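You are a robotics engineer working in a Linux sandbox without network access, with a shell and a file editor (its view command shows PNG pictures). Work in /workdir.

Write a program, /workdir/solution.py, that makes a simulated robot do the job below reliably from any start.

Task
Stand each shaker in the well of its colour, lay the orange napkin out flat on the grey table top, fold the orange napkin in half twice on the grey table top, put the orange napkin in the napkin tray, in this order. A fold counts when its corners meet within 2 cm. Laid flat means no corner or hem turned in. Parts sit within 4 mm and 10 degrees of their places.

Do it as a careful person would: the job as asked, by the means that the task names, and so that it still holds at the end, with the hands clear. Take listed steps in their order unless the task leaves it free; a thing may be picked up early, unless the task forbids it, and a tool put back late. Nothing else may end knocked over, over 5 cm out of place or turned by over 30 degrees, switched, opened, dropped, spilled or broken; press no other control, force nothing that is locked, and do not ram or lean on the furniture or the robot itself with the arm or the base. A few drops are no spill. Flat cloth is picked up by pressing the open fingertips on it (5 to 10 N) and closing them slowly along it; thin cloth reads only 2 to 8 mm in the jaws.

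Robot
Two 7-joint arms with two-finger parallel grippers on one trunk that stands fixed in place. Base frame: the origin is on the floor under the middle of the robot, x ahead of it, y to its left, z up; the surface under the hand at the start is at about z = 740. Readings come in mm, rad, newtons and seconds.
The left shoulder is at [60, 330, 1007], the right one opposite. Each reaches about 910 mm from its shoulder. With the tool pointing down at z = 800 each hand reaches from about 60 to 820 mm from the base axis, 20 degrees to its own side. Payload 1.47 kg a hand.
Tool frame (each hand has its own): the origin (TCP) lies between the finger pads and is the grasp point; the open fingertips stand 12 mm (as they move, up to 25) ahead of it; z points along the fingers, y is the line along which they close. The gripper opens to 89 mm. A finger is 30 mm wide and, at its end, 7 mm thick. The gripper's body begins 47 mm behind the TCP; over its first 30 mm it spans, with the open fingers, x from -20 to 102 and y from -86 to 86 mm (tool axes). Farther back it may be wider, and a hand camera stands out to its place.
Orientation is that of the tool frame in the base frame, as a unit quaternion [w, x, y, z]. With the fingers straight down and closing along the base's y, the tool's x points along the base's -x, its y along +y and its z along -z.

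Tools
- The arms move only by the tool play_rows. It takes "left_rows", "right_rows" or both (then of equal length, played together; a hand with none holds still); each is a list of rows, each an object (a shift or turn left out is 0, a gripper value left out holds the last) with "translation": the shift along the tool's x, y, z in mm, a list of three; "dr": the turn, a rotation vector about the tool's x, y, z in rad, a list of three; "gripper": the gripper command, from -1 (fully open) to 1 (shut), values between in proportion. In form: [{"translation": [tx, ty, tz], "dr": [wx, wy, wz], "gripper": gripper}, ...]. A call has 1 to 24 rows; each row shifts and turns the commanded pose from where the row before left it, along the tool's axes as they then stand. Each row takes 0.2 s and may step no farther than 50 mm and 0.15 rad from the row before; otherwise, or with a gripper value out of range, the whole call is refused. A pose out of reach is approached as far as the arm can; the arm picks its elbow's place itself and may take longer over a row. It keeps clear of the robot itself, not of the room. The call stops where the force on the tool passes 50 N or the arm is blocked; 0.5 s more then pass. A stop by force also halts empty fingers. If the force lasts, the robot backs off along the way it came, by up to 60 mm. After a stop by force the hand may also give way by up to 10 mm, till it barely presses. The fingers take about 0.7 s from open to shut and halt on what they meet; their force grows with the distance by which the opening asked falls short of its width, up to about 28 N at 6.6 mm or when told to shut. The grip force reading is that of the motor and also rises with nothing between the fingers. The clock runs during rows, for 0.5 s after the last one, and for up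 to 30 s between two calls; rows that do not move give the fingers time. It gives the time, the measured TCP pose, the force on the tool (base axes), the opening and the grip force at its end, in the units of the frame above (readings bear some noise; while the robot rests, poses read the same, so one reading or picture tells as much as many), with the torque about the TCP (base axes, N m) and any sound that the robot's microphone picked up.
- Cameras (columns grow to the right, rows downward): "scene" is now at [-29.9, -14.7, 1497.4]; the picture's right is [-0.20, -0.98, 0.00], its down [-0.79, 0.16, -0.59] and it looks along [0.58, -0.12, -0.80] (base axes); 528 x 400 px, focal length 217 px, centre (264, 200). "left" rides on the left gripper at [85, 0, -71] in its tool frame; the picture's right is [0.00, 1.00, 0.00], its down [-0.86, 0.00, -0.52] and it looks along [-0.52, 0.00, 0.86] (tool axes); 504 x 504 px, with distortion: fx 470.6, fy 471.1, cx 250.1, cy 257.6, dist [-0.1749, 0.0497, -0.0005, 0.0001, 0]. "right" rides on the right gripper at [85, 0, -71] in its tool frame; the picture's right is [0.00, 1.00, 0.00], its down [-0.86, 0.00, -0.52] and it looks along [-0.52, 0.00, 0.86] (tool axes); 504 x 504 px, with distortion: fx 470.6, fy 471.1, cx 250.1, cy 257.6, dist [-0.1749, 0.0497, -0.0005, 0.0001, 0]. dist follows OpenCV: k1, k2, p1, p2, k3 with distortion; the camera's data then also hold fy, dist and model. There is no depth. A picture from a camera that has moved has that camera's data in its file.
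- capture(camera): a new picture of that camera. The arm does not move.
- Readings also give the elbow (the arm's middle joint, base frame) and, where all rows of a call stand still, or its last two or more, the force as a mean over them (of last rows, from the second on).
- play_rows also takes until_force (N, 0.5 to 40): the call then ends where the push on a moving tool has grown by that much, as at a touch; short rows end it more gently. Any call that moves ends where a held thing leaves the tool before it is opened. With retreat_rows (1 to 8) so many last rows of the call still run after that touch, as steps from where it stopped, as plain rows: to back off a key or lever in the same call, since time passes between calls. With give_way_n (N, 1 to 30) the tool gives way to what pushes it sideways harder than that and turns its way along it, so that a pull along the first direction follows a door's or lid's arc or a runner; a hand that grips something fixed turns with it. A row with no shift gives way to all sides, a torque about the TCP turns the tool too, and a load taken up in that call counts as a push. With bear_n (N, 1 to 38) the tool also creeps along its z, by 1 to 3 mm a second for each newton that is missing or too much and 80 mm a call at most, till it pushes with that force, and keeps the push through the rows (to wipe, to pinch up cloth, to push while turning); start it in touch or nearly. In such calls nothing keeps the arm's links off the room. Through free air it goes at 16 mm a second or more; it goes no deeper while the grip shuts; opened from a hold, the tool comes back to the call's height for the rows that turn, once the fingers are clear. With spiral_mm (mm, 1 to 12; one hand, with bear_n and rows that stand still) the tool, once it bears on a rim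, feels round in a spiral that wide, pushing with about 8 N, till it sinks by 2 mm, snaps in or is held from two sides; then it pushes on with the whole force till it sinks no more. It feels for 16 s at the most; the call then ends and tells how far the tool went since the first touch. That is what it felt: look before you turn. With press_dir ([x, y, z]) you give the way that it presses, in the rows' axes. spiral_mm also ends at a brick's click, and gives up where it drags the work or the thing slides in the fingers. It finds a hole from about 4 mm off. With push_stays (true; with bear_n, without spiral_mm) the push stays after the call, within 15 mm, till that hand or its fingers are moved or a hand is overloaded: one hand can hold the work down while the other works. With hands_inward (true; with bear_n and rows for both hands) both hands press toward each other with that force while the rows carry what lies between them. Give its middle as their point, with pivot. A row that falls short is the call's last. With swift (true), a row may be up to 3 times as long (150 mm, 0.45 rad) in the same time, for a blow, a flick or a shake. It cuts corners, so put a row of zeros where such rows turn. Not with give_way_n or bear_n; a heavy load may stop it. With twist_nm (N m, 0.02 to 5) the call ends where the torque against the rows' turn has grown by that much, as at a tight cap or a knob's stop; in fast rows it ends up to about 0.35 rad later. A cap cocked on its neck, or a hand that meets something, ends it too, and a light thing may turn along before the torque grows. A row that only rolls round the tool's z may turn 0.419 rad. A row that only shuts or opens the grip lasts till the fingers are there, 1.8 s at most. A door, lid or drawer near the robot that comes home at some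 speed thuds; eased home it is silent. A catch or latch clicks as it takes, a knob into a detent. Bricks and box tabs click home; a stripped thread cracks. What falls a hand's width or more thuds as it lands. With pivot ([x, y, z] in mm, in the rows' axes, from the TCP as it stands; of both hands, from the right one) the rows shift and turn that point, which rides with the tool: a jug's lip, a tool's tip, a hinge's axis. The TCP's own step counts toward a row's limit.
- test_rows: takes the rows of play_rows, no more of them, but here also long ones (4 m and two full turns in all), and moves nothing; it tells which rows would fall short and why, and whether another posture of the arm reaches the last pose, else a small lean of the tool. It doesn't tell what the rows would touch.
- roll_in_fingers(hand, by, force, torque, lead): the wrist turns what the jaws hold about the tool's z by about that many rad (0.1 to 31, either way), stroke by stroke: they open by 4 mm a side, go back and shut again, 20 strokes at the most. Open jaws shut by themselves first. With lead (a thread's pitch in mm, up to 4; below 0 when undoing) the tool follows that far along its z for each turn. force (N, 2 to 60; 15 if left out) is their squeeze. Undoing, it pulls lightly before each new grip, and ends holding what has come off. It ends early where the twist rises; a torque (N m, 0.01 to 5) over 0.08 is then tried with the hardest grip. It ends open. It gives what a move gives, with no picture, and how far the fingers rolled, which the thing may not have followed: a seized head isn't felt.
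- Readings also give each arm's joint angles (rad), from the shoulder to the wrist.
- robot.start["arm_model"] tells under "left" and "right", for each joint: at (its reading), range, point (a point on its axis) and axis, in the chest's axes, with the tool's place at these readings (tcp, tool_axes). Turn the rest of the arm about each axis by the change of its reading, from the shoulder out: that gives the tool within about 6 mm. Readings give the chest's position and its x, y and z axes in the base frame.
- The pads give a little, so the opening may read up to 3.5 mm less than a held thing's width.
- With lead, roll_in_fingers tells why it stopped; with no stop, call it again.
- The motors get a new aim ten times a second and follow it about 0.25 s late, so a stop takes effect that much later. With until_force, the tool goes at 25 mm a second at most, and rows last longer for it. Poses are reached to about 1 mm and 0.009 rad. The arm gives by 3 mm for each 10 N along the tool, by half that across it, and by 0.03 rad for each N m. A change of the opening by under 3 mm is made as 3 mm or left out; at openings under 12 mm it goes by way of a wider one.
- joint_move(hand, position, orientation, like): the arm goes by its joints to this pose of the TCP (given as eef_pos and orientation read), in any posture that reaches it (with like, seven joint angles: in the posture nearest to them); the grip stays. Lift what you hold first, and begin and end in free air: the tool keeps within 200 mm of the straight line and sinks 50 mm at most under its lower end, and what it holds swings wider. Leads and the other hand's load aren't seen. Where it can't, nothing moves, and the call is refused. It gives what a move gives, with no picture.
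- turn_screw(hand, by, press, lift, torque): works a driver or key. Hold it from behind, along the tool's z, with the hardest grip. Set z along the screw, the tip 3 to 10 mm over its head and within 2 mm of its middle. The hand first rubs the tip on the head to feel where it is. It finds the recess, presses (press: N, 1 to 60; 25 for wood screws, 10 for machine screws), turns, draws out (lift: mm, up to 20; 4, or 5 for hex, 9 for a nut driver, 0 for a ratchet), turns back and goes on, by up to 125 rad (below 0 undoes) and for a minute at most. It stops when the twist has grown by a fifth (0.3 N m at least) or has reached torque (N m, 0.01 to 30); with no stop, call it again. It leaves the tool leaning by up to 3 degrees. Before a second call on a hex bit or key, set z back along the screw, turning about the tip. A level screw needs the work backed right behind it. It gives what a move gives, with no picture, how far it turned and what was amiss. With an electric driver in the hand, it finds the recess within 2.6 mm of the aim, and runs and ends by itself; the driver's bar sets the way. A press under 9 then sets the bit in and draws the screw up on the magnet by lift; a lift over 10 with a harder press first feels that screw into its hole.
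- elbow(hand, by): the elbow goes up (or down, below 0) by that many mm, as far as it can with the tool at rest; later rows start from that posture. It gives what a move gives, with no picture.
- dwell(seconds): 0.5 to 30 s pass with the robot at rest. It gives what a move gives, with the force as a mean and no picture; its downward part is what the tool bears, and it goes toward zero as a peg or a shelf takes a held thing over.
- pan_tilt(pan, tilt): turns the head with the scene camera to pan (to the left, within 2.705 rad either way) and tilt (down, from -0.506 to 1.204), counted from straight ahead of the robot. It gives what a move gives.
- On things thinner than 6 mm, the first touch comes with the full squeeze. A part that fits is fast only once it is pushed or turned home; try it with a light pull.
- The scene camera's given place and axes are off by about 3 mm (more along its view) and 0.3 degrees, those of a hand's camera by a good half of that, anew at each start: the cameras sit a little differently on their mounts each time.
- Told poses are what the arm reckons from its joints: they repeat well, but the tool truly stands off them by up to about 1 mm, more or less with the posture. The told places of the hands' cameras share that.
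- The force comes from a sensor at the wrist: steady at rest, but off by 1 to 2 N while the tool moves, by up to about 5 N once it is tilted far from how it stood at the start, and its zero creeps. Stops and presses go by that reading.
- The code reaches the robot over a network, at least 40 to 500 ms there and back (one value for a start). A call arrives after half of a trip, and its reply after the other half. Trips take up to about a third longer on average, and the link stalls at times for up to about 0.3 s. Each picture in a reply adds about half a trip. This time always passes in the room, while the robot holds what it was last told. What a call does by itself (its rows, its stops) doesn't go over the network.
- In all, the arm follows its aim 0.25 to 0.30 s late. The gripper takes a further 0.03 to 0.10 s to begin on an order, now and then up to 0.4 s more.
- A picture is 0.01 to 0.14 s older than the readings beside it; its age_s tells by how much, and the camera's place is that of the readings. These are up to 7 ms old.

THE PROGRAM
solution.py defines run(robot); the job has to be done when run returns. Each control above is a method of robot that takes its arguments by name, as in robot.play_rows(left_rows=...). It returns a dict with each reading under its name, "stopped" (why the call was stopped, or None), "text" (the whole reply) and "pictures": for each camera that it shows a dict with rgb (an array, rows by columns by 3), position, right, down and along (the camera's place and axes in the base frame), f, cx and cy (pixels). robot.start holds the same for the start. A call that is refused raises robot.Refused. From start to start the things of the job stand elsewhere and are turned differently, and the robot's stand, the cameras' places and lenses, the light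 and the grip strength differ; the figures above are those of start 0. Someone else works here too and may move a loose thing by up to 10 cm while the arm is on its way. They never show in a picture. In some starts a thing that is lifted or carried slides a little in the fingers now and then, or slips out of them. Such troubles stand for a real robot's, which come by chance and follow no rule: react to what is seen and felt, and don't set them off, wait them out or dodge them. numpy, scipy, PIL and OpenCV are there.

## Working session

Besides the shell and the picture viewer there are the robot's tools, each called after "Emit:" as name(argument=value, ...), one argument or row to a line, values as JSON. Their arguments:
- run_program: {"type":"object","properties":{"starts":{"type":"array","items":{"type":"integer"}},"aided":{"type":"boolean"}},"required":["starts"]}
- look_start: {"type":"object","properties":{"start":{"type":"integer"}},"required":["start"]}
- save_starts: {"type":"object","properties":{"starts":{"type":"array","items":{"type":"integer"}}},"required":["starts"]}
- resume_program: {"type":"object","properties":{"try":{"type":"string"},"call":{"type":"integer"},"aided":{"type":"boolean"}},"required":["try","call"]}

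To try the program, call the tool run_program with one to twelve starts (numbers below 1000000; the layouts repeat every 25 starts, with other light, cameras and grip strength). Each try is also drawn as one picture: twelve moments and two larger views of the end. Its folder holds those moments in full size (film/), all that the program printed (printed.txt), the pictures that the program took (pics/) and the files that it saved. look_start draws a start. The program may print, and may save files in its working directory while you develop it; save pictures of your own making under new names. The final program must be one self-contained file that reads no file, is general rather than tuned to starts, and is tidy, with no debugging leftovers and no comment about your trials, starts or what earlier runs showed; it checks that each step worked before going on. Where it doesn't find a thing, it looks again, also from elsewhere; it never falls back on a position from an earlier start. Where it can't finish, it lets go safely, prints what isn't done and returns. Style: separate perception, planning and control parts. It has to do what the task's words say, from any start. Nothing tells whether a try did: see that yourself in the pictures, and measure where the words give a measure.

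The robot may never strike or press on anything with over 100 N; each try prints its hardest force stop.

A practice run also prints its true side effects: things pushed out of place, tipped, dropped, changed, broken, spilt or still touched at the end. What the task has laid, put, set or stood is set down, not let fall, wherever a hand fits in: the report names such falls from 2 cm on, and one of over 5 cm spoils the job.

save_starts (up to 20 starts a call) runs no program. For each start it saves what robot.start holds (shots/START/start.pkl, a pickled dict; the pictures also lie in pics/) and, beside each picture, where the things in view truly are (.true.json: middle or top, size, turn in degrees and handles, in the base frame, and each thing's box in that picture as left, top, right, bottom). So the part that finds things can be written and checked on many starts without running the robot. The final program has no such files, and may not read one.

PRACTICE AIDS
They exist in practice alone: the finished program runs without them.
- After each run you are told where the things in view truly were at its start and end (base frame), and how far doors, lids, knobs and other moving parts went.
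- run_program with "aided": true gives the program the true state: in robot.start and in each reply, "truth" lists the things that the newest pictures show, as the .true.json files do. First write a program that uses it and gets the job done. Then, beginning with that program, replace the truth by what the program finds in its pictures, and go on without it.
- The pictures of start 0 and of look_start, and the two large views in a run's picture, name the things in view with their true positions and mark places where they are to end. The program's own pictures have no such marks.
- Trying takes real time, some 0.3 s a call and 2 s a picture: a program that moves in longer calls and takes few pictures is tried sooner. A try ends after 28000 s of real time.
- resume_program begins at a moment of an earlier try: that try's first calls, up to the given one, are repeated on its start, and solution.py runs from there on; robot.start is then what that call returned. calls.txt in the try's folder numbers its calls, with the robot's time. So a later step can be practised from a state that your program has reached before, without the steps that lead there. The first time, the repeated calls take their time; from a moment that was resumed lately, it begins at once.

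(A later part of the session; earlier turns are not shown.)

View /workdir/m0.png

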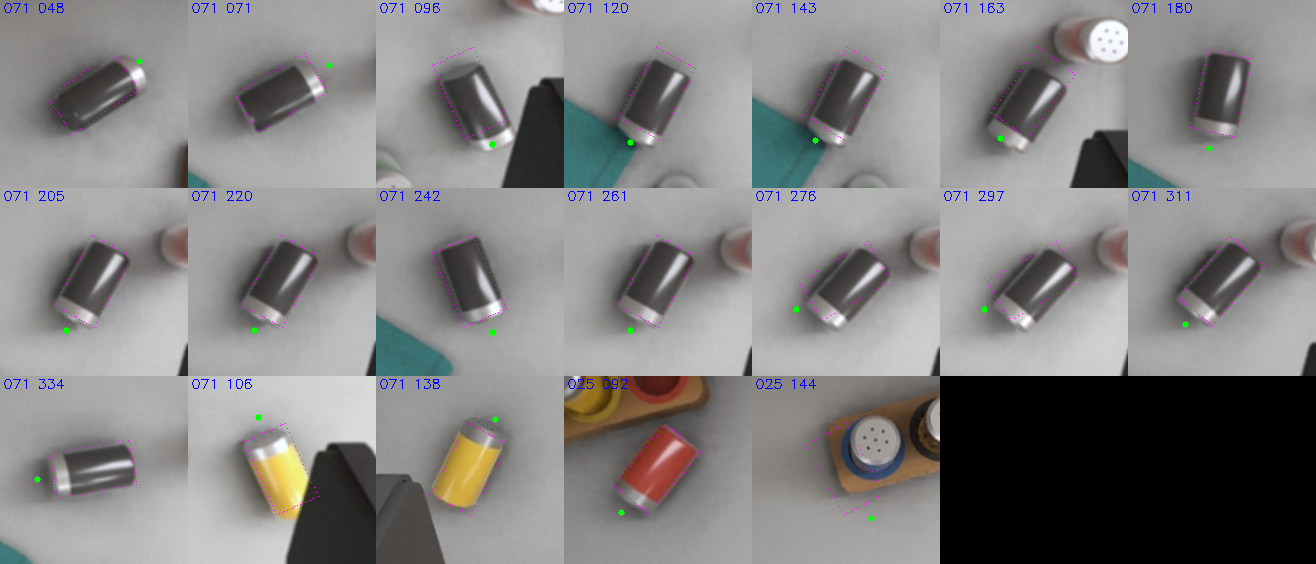

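```bash
cd /workdir && wc -l src/*.py && cat src/a_head.py src/b_percep.py
```

```text
   224 src/a_head.py
   388 src/b_percep.py
   223 src/c_napkin.py
   297 src/d_plan.py
   426 src/e_clothplan.py
   206 src/f_control.py
   239 src/g_shakers.py
   400 src/h_cloth.py
    22 src/i_run.py
   112 src/lib0.py
  2537 total
"""Stand the shakers in their wells, spread the napkin, fold it twice and lay it in the tray.

Lengths are in mm, angles in rad, forces in N; places are in the base frame unless named otherwise.
The file has five parts: geometry, perception, planning, control and the job's steps.
"""
import copy
import math
from contextlib import suppress
from dataclasses import dataclass, field, replace
from functools import lru_cache
from itertools import permutations, product, zip_longest

import cv2
import numpy as np
from scipy import ndimage
from scipy.optimize import linear_sum_assignment
from scipy.spatial import KDTree
from scipy.spatial.transform import Rotation

HANDS = ("left", "right")
TABLE_Z, TABLE_DEPTH = 740.0, 718.0

COLOURS = ("red", "yellow", "green", "black", "blue")   # the wells' order along the stand
SHAKER_RADIUS, SHAKER_HEIGHT = 18.0, 64.0
CAP_HOLE_CIRCLE = 8.0                                   # radius on which six of a cap's seven holes lie
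FILLING_SIZE, FILLING_OFFSET = (50.0, 34.0), 5.0        # the filling's middle lies this far toward the foot
STAND_SIZE = (288.0, 60.0)
STAND_TOP = TABLE_Z + 22.0
WELL_PITCH, WELL_RADIUS, RING_RADIUS = 56.0, 19.0, 25.3
WELL_FLOOR = TABLE_Z + 8.0
TRAY_SIZE, TRAY_WALL = (196.0, 196.0), 8.0
TRAY_RIM, TRAY_FLOOR = TABLE_Z + 24.0, TABLE_Z + 5.0
NAPKIN_SIDE = 273.0

FULL_GAP = 89.0
CAMERA_IN_TOOL = np.array([85.0, 0.0, -71.0])
CAMERA_PITCH = 0.546                                    # at this tilt of the tool its camera looks straight down
UP = np.array([0.0, 0.0, 1.0])


class Trouble(Exception):
    """A step did not work out as planned."""


# ======================================================================================================
# Geometry
# ======================================================================================================

def norm(v):
    return float(np.linalg.norm(v))


def unit(v):
    v = np.asarray(v, float)
    return v / (np.linalg.norm(v) + 1e-12)


def heading(angle):
    return np.array([math.cos(angle), math.sin(angle)])


def azimuth(v):
    return math.atan2(v[1], v[0])


def left_of(v):
    return np.array([-v[1], v[0]])


def wrap(angle, period=2 * math.pi):
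    return (angle + period / 2) % period - period / 2


def at_height(xy, z):
    """Points of the plan, given a height."""
    xy = np.asarray(xy, float)[..., :2]
    return np.concatenate([xy, np.full(xy.shape[:-1] + (1,), float(z))], axis=-1)


def turn_matrix(vector):
    return Rotation.from_rotvec(vector).as_matrix()


def turn_vector(matrix):
    return Rotation.from_matrix(matrix).as_rotvec()


def tool_frame(yaw, tilt=0.0):
    """Tool axes with the fingers down and the camera's side toward yaw; tilt swings the tips toward yaw."""
    out = at_height(heading(yaw), 0.0)
    z = out * math.sin(tilt) - UP * math.cos(tilt)
    x = out * math.cos(tilt) + UP * math.sin(tilt)
    return np.column_stack([x, np.cross(z, x), z])


def leaned(frame, toward, angle):
    """The frame with the tool's back end leaned toward a direction of the plan."""
    return turn_matrix(angle * at_height(left_of(unit(toward)), 0.0)) @ frame


def closing_yaw(direction, near):
    """Of the two yaws at which the fingers close along this direction, the one nearest to a given yaw."""
    return near + wrap(azimuth(direction) + math.pi / 2 - near, math.pi)


def fingertip_pose(xy, height, frame):
    """The tool pose that has the shut fingers' tips at this height over the table."""
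    return at_height(xy, TABLE_Z + height) - tip_length(0.0) * frame[:, 2], frame


def camera_pose(place, yaw=0.0, tilt=CAMERA_PITCH):
    """The tool pose that brings the hand's camera to this place."""
    frame = tool_frame(yaw, tilt)
    return np.asarray(place, float) - frame @ CAMERA_IN_TOOL, frame


def tip_length(gap):
    """How far the fingertips stand ahead of the TCP; the fingers swing on links."""
    return math.sqrt(61.6 ** 2 - (gap / 2 - 6.0) ** 2) - 36.1


def gripper_boxes(gap):
    """The gripper as boxes (low corner, high corner) in the tool frame; the fingers' boxes come first."""
    tip, inner = tip_length(gap), gap / 2
    elbow_y, elbow_z = np.interp(gap, [0, 44, 89], [54, 73, 87]), np.interp(gap, [0, 44, 89], [-35, -46, -64])
    half = [((-16, inner, tip - 9), (16, inner + 7.5, tip)),
            ((-16, inner, tip - 40), (16, inner + 14.5, tip - 8)),
            ((-16, inner + 1, -50), (16, inner + 17, tip - 40)),
            ((-16, max(inner - 10, 0), -50), (16, inner + 1, tip - 50))]
    for share in (0.33, 0.66, 1.0):
        y = inner + 17 + share * (elbow_y - inner - 17)
        z = tip - 44 + (share - 0.33) * (elbow_z - tip + 44)
        half.append(((-9, y - 16, z - 22), (9, y, z)))
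    boxes = []
    for low, high in half:
        boxes += [(low, high), ((low[0], -high[1], low[2]), (high[0], -low[1], high[2]))]
    boxes += [((-26, -53, -100), (26, 53, -47)), ((-38, -50, -250), (38, 50, -100)),
              ((-58, -16, -121), (-30, 16, -79)), ((72, -14, -101), (109, 14, -64))]
    return [(np.array(low, float), np.array(high, float)) for low, high in boxes]


@dataclass
class Slab:
    """An upright box on the table, such as the stand or the tray."""
    centre: np.ndarray
    yaw: float
    size: tuple
    top: float

    def point(self, along, across=0.0):
        axis = heading(self.yaw)
        return self.centre + along * axis + across * left_of(axis)

    def outline(self):
        """Points all round its edge."""
        shares = np.linspace(-0.5, 0.5, 17)
        return np.array([self.point(*np.multiply(pair, self.size)) for share in shares for end in (-0.5, 0.5)
                         for pair in ((share, end), (end, share))])

    def moved(self, shift, turn):
        return replace(self, centre=self.centre + shift, yaw=self.yaw + turn)

    def distance(self, xy):
        """Signed distance in the plan from the outline."""
        axis = heading(self.yaw)
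        offset = np.asarray(xy)[..., :2] - self.centre
        over = np.abs(np.stack([offset @ axis, offset @ left_of(axis)], -1)) - np.array(self.size) / 2
        return np.linalg.norm(np.maximum(over, 0), axis=-1) + np.minimum(over.max(-1), 0)


@dataclass
class Quad:
    """A four-sided outline in the plan; its corners run anticlockwise, side k from corner k to corner k + 1."""
    corners: np.ndarray

    @property
    def centre(self):
        return self.corners.mean(0)

    @property
    def sides(self):
        return np.roll(self.corners, -1, 0) - self.corners

    @property
    def lengths(self):
        return np.linalg.norm(self.sides, axis=1)

    def facing(self, direction):
        """The same outline, numbered so that side 0 is the one that faces this direction."""
        first = np.argmax([-left_of(unit(side)) @ direction for side in self.sides])
        return Quad(np.roll(self.corners, -first, 0))

    def diagonal(self, k):
        """The direction in which corner k points."""
        return unit(self.corners[k] - self.corners[k - 2])


def well_of(stand, colour):
    return stand.point((COLOURS.index(colour) - 2) * WELL_PITCH)


class Grid:
    """A raster over the plan; rows run along x and columns along y."""

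    def __init__(self, low, high, step):
        self.low, self.step = np.array(low, float), float(step)
        axes = [np.arange(a, b + step / 2, step) for a, b in zip(low, high)]
        self.xy = np.stack(np.meshgrid(*axes, indexing="ij"), -1)
        self.shape = self.xy.shape[:2]

    @classmethod
    def around(cls, centre, half, step):
        return cls(np.asarray(centre)[:2] - half, np.asarray(centre)[:2] + half, step)

    def place(self, cells):
        return self.low + np.asarray(cells, float) * self.step

    def read(self, layer, xy, order=1):
        """The layer's values at points of the plan; zero outside the raster."""
        cells = (np.asarray(xy, float)[..., :2] - self.low) / self.step
        values = ndimage.map_coordinates(layer.astype(np.float32), cells.reshape(-1, 2).T, order=order)
        return values.reshape(cells.shape[:-1])


# ======================================================================================================
# Perception
# ======================================================================================================

SURVEY_GRID = Grid((130, -700), (1120, 560), 2.0)
HUE_BANDS = {"red": (-20, 10), "yellow": (40, 62), "green": (80, 150), "blue": (198, 240)}
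PAINT = {"red": (0.62, 0.20, 0.17), "yellow": (0.76, 0.62, 0.20), "green": (0.27, 0.45, 0.23),
         "black": (0.20, 0.20, 0.20), "blue": (0.21, 0.36, 0.58), "wood": (0.62, 0.43, 0.25)}


class Picture:
    """A camera's picture with its geometry; a hand's own fingers are masked."""

    def __init__(self, data, tool=None, gap=FULL_GAP):
        self.rgb = np.asarray(data["rgb"], np.float32) / 255.0
        self.place = np.array(data["position"], float)
        self.axes = np.array([data["right"], data["down"], data["along"]], float)
        self.focal = np.array([data["f"], data.get("fy", data["f"])], float)
        self.centre = np.array([data["cx"], data["cy"]], float)
        self.lens = np.array(data.get("dist", np.zeros(5)), float)
        self.clear = np.ones(self.rgb.shape[:2], np.uint8)
        if tool is not None:
            self._mask_fingers(*tool, gap)

    def _mask_fingers(self, position, frame, gap):
        for low, high in gripper_boxes(gap)[:6]:
            corners = np.array(np.meshgrid(*zip(low - 1.0, high + 1.0))).reshape(3, -1).T
            pixels = self.project(position + corners @ frame.T)
            cv2.fillConvexPoly(self.clear, cv2.convexHull(pixels.astype(np.int32)), 0)

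    def project(self, points):
        local = (np.asarray(points, float) - self.place) @ self.axes.T
        x, y = np.moveaxis(np.clip(local[..., :2] / np.maximum(local[..., 2:], 1.0), -3, 3), -1, 0)
        k1, k2, p1, p2, k3 = self.lens
        r2 = x * x + y * y
        gain = 1 + r2 * (k1 + r2 * (k2 + r2 * k3))
        bent = np.stack([x * gain + 2 * p1 * x * y + p2 * (r2 + 2 * x * x),
                         y * gain + p1 * (r2 + 2 * y * y) + 2 * p2 * x * y], -1)
        return bent * self.focal + self.centre

    def sample(self, points):
        """The colours at an array of points (rows by columns by 3), and where they are in view."""
        pixels = self.project(points).astype(np.float32)
        colours = cv2.remap(self.rgb, pixels, None, cv2.INTER_LINEAR, borderMode=cv2.BORDER_REPLICATE)
        return colours, cv2.remap(self.clear, pixels, None, cv2.INTER_NEAREST) > 0

    def top_view(self, grid, z):
        return self.sample(at_height(grid.xy, z))

    def slide(self, point, z):
        """The point at height z on the same line of sight."""
        ray = np.asarray(point) - self.place
        return self.place + ray * ((z - self.place[2]) / ray[..., 2:])

    def seen_from(self, origin, axes):
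        """The same picture, with its geometry given in another frame; axes holds that frame's axes as rows."""
        other = copy.copy(self)
        other.place, other.axes = axes @ (self.place - origin), self.axes @ axes.T
        return other

    def table_tint(self):
        """The colour that the grey table shows in this picture, with brightness 1."""
        colours, seen = self.top_view(Grid((340, -380), (900, 340), 8.0), TABLE_Z)
        colours = colours[seen]
        _, saturation, value = hsv(colours)
        tint = np.median(colours[(saturation < 0.33) & (value > 0.2) & (value < 0.97)], axis=0)
        return tint / tint.mean()


def hsv(colours):
    """Hue (degrees, -60 to 300), saturation and value."""
    colours = np.asarray(colours, np.float32)
    converted = cv2.cvtColor(colours.reshape(-1, 1, 3), cv2.COLOR_RGB2HSV).reshape(colours.shape)
    return (converted[..., 0] + 60) % 360 - 60, converted[..., 1], converted[..., 2]


def paint_mask(colours, name):
    hue, saturation, value = hsv(colours)
    low, high = HUE_BANDS[name]
    return (hue > low) & (hue < high) & (saturation > 0.3) & (value > 0.08)


def wood_mask(colours):
    hue, saturation, _ = hsv(colours)
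    return (hue > 24) & (hue < 42) & (saturation > 0.25)


def orange_mask(colours):
    """Where a top view shows the napkin's colour; wood in its shadow is a few degrees of hue away, glare shifts it."""
    hue, saturation, value = hsv(colours)
    vivid = (hue > 6) & (saturation > 0.42) & (value > 0.06)
    body = ndimage.binary_erosion(vivid & (hue < 25), iterations=6)
    return vivid & (hue < np.where(value > 0.92, 32.0, np.median(hue[body]) + 3.6 if body.any() else 25.0))


def mosaic(pictures, grid, z):
    """A top view from several pictures; each cell comes from the camera most nearly above it."""
    colours = np.zeros(grid.shape + (3,), np.float32)
    best = np.full(grid.shape, np.inf)
    for picture in pictures:
        view, seen = picture.top_view(grid, z)
        slant = np.linalg.norm(grid.xy - picture.place[:2], axis=-1) / (picture.place[2] - z)
        better = seen & (slant < best)
        colours[better], best[better] = view[better], slant[better]
    return colours, np.isfinite(best)


def peak_offset(score, row, column):
    """The offset of a peak from its cell, by a parabola along each axis."""
    if not (0 < row < score.shape[0] - 1 and 0 < column < score.shape[1] - 1):
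        return np.zeros(2)
    before = np.array([score[row - 1, column], score[row, column - 1]])
    after = np.array([score[row + 1, column], score[row, column + 1]])
    return 0.5 * (after - before) / np.maximum(2 * score[row, column] - before - after, 1e-6)


# ---- shakers -----------------------------------------------------------------------------------------

def cap_holes(turn):
    return np.array([np.zeros(2)] + [CAP_HOLE_CIRCLE * heading(turn + k * math.pi / 3) for k in range(6)])


def find_caps(picture, grid, z, threshold=0.6):
    """Upright caps at about height z, known by their seven holes: a list of (score, centre, turn)."""
    colours, seen = picture.top_view(grid, z)
    blur = max(0.9, 1.1 * (picture.place[2] - z) / picture.focal[0])
    grey = np.log(colours.mean(-1) + 0.05)
    grey -= cv2.GaussianBlur(grey, (0, 0), 3.0 / grid.step)
    half = int(round(9.8 / grid.step))
    patch = Grid.around((0, 0), half * grid.step, grid.step).xy
    turns = np.arange(8) * math.pi / 24
    scores = []
    for turn in turns:
        spots = np.exp(-((patch[:, :, None] - cap_holes(turn)) ** 2).sum(-1) / (2 * blur ** 2)).sum(-1)
        scores.append(np.pad(cv2.matchTemplate(grey, -spots.astype(np.float32), cv2.TM_CCOEFF_NORMED), half))
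    score = np.max(scores, axis=0) * (ndimage.distance_transform_edt(seen) * grid.step > CAP_HOLE_CIRCLE + 1)
    peaks = (score > threshold) & (score == ndimage.maximum_filter(score, int(24 / grid.step)))
    return sorted(((float(score[r, c]), grid.place((r, c) + peak_offset(score, r, c)),
                    turns[np.argmax([s[r, c] for s in scores])]) for r, c in np.argwhere(peaks)),
                  key=lambda cap: -cap[0])


def measure_cap(picture, near, within):
    """A cap's centre in space from a close picture; its range follows from the size of the hole pattern."""
    caps = find_caps(picture, Grid.around(near, within + 12, 0.5), near[2], 0.45)
    if not caps:
        return None
    _, centre, turn = caps[0]
    holes = []
    for hole in centre + cap_holes(turn):
        for _ in range(3):
            patch = Grid.around(hole, 2.6, 0.2)
            grey = picture.top_view(patch, near[2])[0].mean(-1)
            weight = np.maximum(0.75 * np.percentile(grey, 70) + 0.25 * grey.min() - grey, 0) + 1e-9
            hole = (patch.xy * weight[..., None]).sum((0, 1)) / weight.sum()
        holes.append(hole)
    centre = np.mean(holes, axis=0)
    size = np.linalg.norm(holes[1:] - centre, axis=1).mean() / CAP_HOLE_CIRCLE
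    return picture.place + (at_height(centre, near[2]) - picture.place) / size


def body_colours(picture, cap, others):
    """The mean colour of the side that an upright shaker turns to the camera, and the weight of that view."""
    toward = picture.place - cap
    slant = norm(toward[:2]) / norm(toward)
    rim = np.array([cap[:2] + SHAKER_RADIUS * heading(azimuth(toward) + a) for a in np.linspace(-0.5, 0.5, 5)])
    points = np.array([at_height(rim, cap[2] - depth) for depth in np.linspace(21, 41, 6)])
    colours, seen = picture.sample(points)
    for other in others:
        for z in np.linspace(cap[2] - 41, other[2], 6):
            crossing = picture.slide(points, z)[..., :2]
            seen &= (np.linalg.norm(crossing - other[:2], axis=-1) > SHAKER_RADIUS + 3) | (points[..., 2] > z)
    if seen.mean() < 0.3 or slant < 0.25:
        return np.ones(3), 0.0
    return np.median(colours[seen], axis=0), seen.mean() * slant ** 2


def colour_costs(colour):
    """How badly a shaker's colour fits each name of COLOURS."""
    hue, saturation, _ = (float(part[0]) for part in hsv([colour]))
    costs = []
    for name in COLOURS:
        if name == "black":
            costs.append(saturation - 0.2)
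        else:
            off = math.radians(hue - float(hsv([PAINT[name]])[0][0]))
            costs.append(0.2 - saturation * (2 * math.exp(-(wrap(off) / 0.6) ** 2) - 1))
    return np.array(costs)


def name_shakers(pictures, caps, known):
    """Give the caps their colours' names; known tells where each colour has last stood."""
    costs = np.zeros((len(caps), len(COLOURS)))
    for index, cap in enumerate(caps):
        views = [body_colours(picture, cap, caps[:index] + caps[index + 1:]) for picture in pictures]
        costs[index] = sum(colour_costs(colour) * weight for colour, weight in views) / (sum(w for _, w in views) + 1e-3)
        costs[index] -= [name in known and norm(known[name][:2] - cap[:2]) < 12.0 for name in COLOURS]
    return {COLOURS[k]: caps[i] for i, k in zip(*linear_sum_assignment(costs)) if costs[i, k] < 0.5}


def standing_caps(pictures, table, stand):
    """The caps of all upright shakers in these pictures, each from the view most nearly above it."""
    found = []
    for picture in pictures:
        for _, xy, _ in find_caps(picture, Grid.around(picture.place, 290, 0.8), TABLE_Z + SHAKER_HEIGHT, 0.65):
            cap = at_height(xy, TABLE_Z + SHAKER_HEIGHT)
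            if stand.distance(cap) < 0:
                cap = picture.slide(cap, WELL_FLOOR + SHAKER_HEIGHT)
            if table.margin(cap) > 0:
                found.append((norm(cap[:2] - picture.place[:2]), cap))
    caps = []
    for _, cap in sorted(found, key=lambda entry: entry[0]):
        if all(norm(cap[:2] - other[:2]) > 25 for other in caps):
            caps.append(cap)
    return caps


def filling_likeness(colours, colour):
    """How much each cell of a top view, at 1.5 mm a cell, looks like this shaker's filling; highlights are bridged."""
    if colour == "black":
        _, saturation, value = hsv(colours)
        around = cv2.resize(ndimage.percentile_filter(value[::8, ::8], 65, 9), value.shape[::-1])
        likeness = np.clip((0.7 - value / (around + 1e-3)) / 0.2, 0, 1) * (saturation < 0.3)
    else:
        likeness = paint_mask(colours, colour)
    return ndimage.grey_closing(likeness.astype(np.float32), 7)


def toward_cap(picture, filling):
    """A lying shaker, as a Slab that points to its cap: the end of the filling beyond which the picture is the more varied."""
    patch = Grid((28, -15), (39, 15), 1.0).xy
    ends = [replace(filling, yaw=filling.yaw + flip) for flip in (0.0, math.pi)]
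    views = [picture.sample(at_height(end.point(patch[..., :1], patch[..., 1:]), end.top - SHAKER_RADIUS))[0] for end in ends]
    end = ends[np.argmax([np.log(view.mean(-1) + 0.05).std(axis=1).mean() for view in views])]
    return replace(end, centre=end.point(FILLING_OFFSET), size=(SHAKER_HEIGHT, 2 * SHAKER_RADIUS))


def find_lying(pictures, colour, table, stand):
    """A shaker that lies on its side, known by its filling, or None."""
    best_score, best = 0.4, None
    patch = Grid.around((0, 0), 45, 1.5).xy
    for picture in pictures:
        height = picture.place[2] - TABLE_Z
        grid = Grid.around(picture.place, 0.56 * height, 1.5)
        colours, seen = picture.top_view(grid, TABLE_Z + SHAKER_RADIUS)
        on_stand = picture.slide(at_height(grid.xy, TABLE_Z + SHAKER_RADIUS), STAND_TOP)[..., :2]
        likeness = filling_likeness(colours, colour) * seen * (np.linalg.norm(on_stand - well_of(stand, colour), axis=-1) > RING_RADIUS + 2)
        weight = ndimage.minimum_filter(seen, 45, mode="constant") * (table.margin(grid.xy) > 10)
        weight = weight * (1 - 0.4 * np.linalg.norm(grid.xy - picture.place[:2], axis=-1) / height)
        for yaw in np.radians(np.arange(0, 180, 4)):
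            depth = Slab(np.zeros(2), yaw, FILLING_SIZE, 0.0).distance(patch)
            inside, around = depth < -1.0, (depth > 1.0) & (depth < 8.0)
            score = weight * cv2.filter2D(likeness.astype(np.float32), -1, inside / inside.sum() - around / around.sum())
            if score.max() > best_score:
                best_score = score.max()
                centre = at_height(grid.place(np.unravel_index(score.argmax(), score.shape)), TABLE_Z + SHAKER_RADIUS)
                raised = picture.slide(centre, STAND_TOP + SHAKER_RADIUS)
                centre = raised if stand.distance(raised) < 0 else centre
                best = toward_cap(picture, Slab(centre[:2], float(yaw), FILLING_SIZE, centre[2] + SHAKER_RADIUS))
    SC.append(round(float(best_score), 2))
    return best
SC = []


def lying_cap(picture, shaker):
    """The centre of the cap's face, if the picture shows one at the end to which this lying shaker points."""
    axis = at_height(heading(shaker.yaw), 0.0)
    axes = np.array([UP, np.cross(axis, UP), axis])
    face = at_height(shaker.point(SHAKER_HEIGHT / 2), shaker.top - SHAKER_RADIUS)
    caps = find_caps(picture.seen_from(face, axes), Grid.around((0, 0), 28, 0.5), 0.0, 0.55)
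    return picture.slide(face + caps[0][1] @ axes[:2], face[2])[:2] if caps else None


# ---- stand and tray ----------------------------------------------------------------------------------

def ring_fits(pictures):
    """For each colour, how well a ring of it on wood fits at each cell of the survey grid; shakers hide parts of the rings."""
    grid = SURVEY_GRID
    radius = np.linalg.norm(Grid.around((0, 0), 26, grid.step).xy, axis=-1)
    ring = (np.abs(radius - RING_RADIUS + 2.5) < 2.0).astype(np.float32)
    edges = {name: np.zeros(grid.shape, bool) for name in HUE_BANDS}
    for picture in pictures:
        colours, seen = picture.top_view(grid, STAND_TOP)
        by_wood = ndimage.binary_dilation(wood_mask(colours), iterations=3) & seen
        for name in edges:
            edges[name] |= paint_mask(colours, name) & by_wood
    return {name: cv2.filter2D(edge.astype(np.float32), -1, ring / ring.sum()) for name, edge in edges.items()}


def find_stand(pictures):
    """The stand, known by its row of coloured rings, or None."""
    grid, fits = SURVEY_GRID, ring_fits(pictures)

    def scores(poses):
        axes = np.stack([np.cos(poses[:, 2]), np.sin(poses[:, 2])], -1)
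        each = np.array([grid.read(fit, poses[:, :2] + axes * (COLOURS.index(name) - 2) * WELL_PITCH) for name, fit in fits.items()])
        return each.sum(0) - 0.5 * each.max(0)

    poses = np.array([(*(grid.place(cell) - heading(yaw) * (COLOURS.index(name) - 2) * WELL_PITCH), yaw)
                      for name in ("yellow", "green", "blue")
                      for cell in np.argwhere((fits[name] > 0.2) & (fits[name] == ndimage.maximum_filter(fits[name], 9)))[:40]
                      for yaw in np.radians(np.arange(0, 360, 1.5))]).reshape(-1, 3)
    if len(poses) == 0 or scores(poses).max() < 0.8:
        return None
    poses = poses[scores(poses).argmax()] + np.array(list(product(np.linspace(-1, 1, 15), repeat=3))) * (7.0, 7.0, 0.05)
    best = np.average(poses, axis=0, weights=np.exp(20.0 * scores(poses)))
    return Slab(best[:2], float(best[2]), STAND_SIZE, STAND_TOP)


def measure_ring(picture, near, colour):
    """The centre of a well's ring from its outer edge, or None if too little of that is in view."""
    angles = np.linspace(0, 2 * math.pi, 90, endpoint=False)
    rays = np.stack([np.cos(angles), np.sin(angles)], -1)
    contrast = unit(np.subtract(PAINT["wood"], PAINT[colour]) - 0.5 * np.mean(np.subtract(PAINT["wood"], PAINT[colour])))
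    centre = np.array(near[:2], float)
    for spread in (4.5, 2.5, 1.5):
        radii = RING_RADIUS + np.arange(-spread - 1, spread + 1.01, 0.25)
        colours, seen = picture.sample(at_height(centre + rays[:, None] * radii[:, None], STAND_TOP))
        slope = ndimage.gaussian_filter1d(colours @ contrast, 2.0, axis=1, order=1)[:, 4:-4]
        edge, strength = radii[4:-4][slope.argmax(1)], slope.max(1)
        usable = seen.all(1) & (strength > 0.3 * np.percentile(strength, 80))
        terms = np.column_stack([rays, np.ones(len(rays))])
        fit = np.zeros(3)
        for scale in (spread, spread / 2, spread / 4, 0.4):
            weight = usable / (1 + ((edge - RING_RADIUS - terms @ fit) / scale) ** 2)
            fit = np.linalg.lstsq(np.vstack([terms * weight[:, None], [0, 0, 3.0]]),
                                  np.append((edge - RING_RADIUS) * weight, 0), rcond=None)[0]
        centre += fit[:2]
    agreeing = usable & (np.abs(edge - RING_RADIUS - terms @ fit) < 0.6)
    return centre if agreeing.mean() > 0.4 and abs(fit[2]) < 1.2 else None


def find_tray(pictures, table):
    """The tray, known as a wooden square with a rim that stands on the grey table and may hold the napkin; or None."""
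    grid = SURVEY_GRID
    colours, seen = mosaic(pictures, grid, TRAY_RIM)
    wood = wood_mask(colours)
    for mask in (wood, wood | orange_mask(colours)):
        mask = ndimage.binary_opening(ndimage.binary_closing(mask) & seen & (table.margin(grid.xy) > 0), iterations=2)
        inner = cv2.distanceTransform(ndimage.binary_fill_holes(mask).astype(np.uint8), cv2.DIST_L2, 5) * grid.step
        labels, count = ndimage.label(inner > 0.3 * TRAY_SIZE[0])
        for label in range(1, count + 1):
            centre, size, degrees = cv2.minAreaRect(grid.xy[labels == label].astype(np.float32))
            tray = Slab(np.array(centre), wrap(math.radians(degrees), math.pi / 2), TRAY_SIZE, TRAY_RIM)
            rim = grid.read(wood, tray.centre + 0.94 * (tray.outline() - tray.centre))
            if max(abs(side - 0.4 * TRAY_SIZE[0]) for side in size) < 22 and rim.mean() > 0.4:
                return tray
    return None


# ---- table -------------------------------------------------------------------------------------------

@dataclass
class Table:
    """The grey top, between its front edge and the wall."""
    inward: np.ndarray
    front: float

    def to_wall(self, xy):
        return self.front + TABLE_DEPTH - np.asarray(xy)[..., :2] @ self.inward

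    def margin(self, xy):
        return np.minimum(self.to_wall(xy), TABLE_DEPTH - self.to_wall(xy))


def find_table(pictures):
    """The table by its front edge, the first long straight line toward the robot at which the grey ends; or None."""
    grid = SURVEY_GRID
    colours, seen = mosaic(pictures, grid, TABLE_Z)
    colours = cv2.GaussianBlur(colours, (0, 0), 0.8)
    _, saturation, value = hsv(colours)
    grey = seen & (saturation < 0.16) & (value > 0.5 * np.median(value[seen]))
    logs = np.log(colours + 0.02)
    change = np.roll(logs, 2, 0) - np.roll(logs, -2, 0)
    sharp = np.abs(change).max(-1) + 3 * np.ptp(change, axis=-1) > 0.2
    points = grid.xy[sharp & np.roll(grey, -5, 0) & np.roll(grey, -12, 0) & np.roll(seen, 3, 0)]
    bins = np.arange(140.0, 400.0, 2.0)
    lines = []
    for skew in np.radians(np.arange(-12, 12.1, 0.5)):
        votes = ndimage.uniform_filter1d(np.histogram(points @ heading(skew), bins)[0].astype(float), 3)
        lines += [(votes[k], bins[k] + 1, skew) for k in np.flatnonzero(votes > 30)]
    if not lines:
        return None
    farthest = max(offset for votes, offset, _ in lines if votes > 0.6 * max(lines)[0])
    _, offset, skew = max(line for line in lines if line[1] > farthest - 10)
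    return Table(heading(skew), offset)
```

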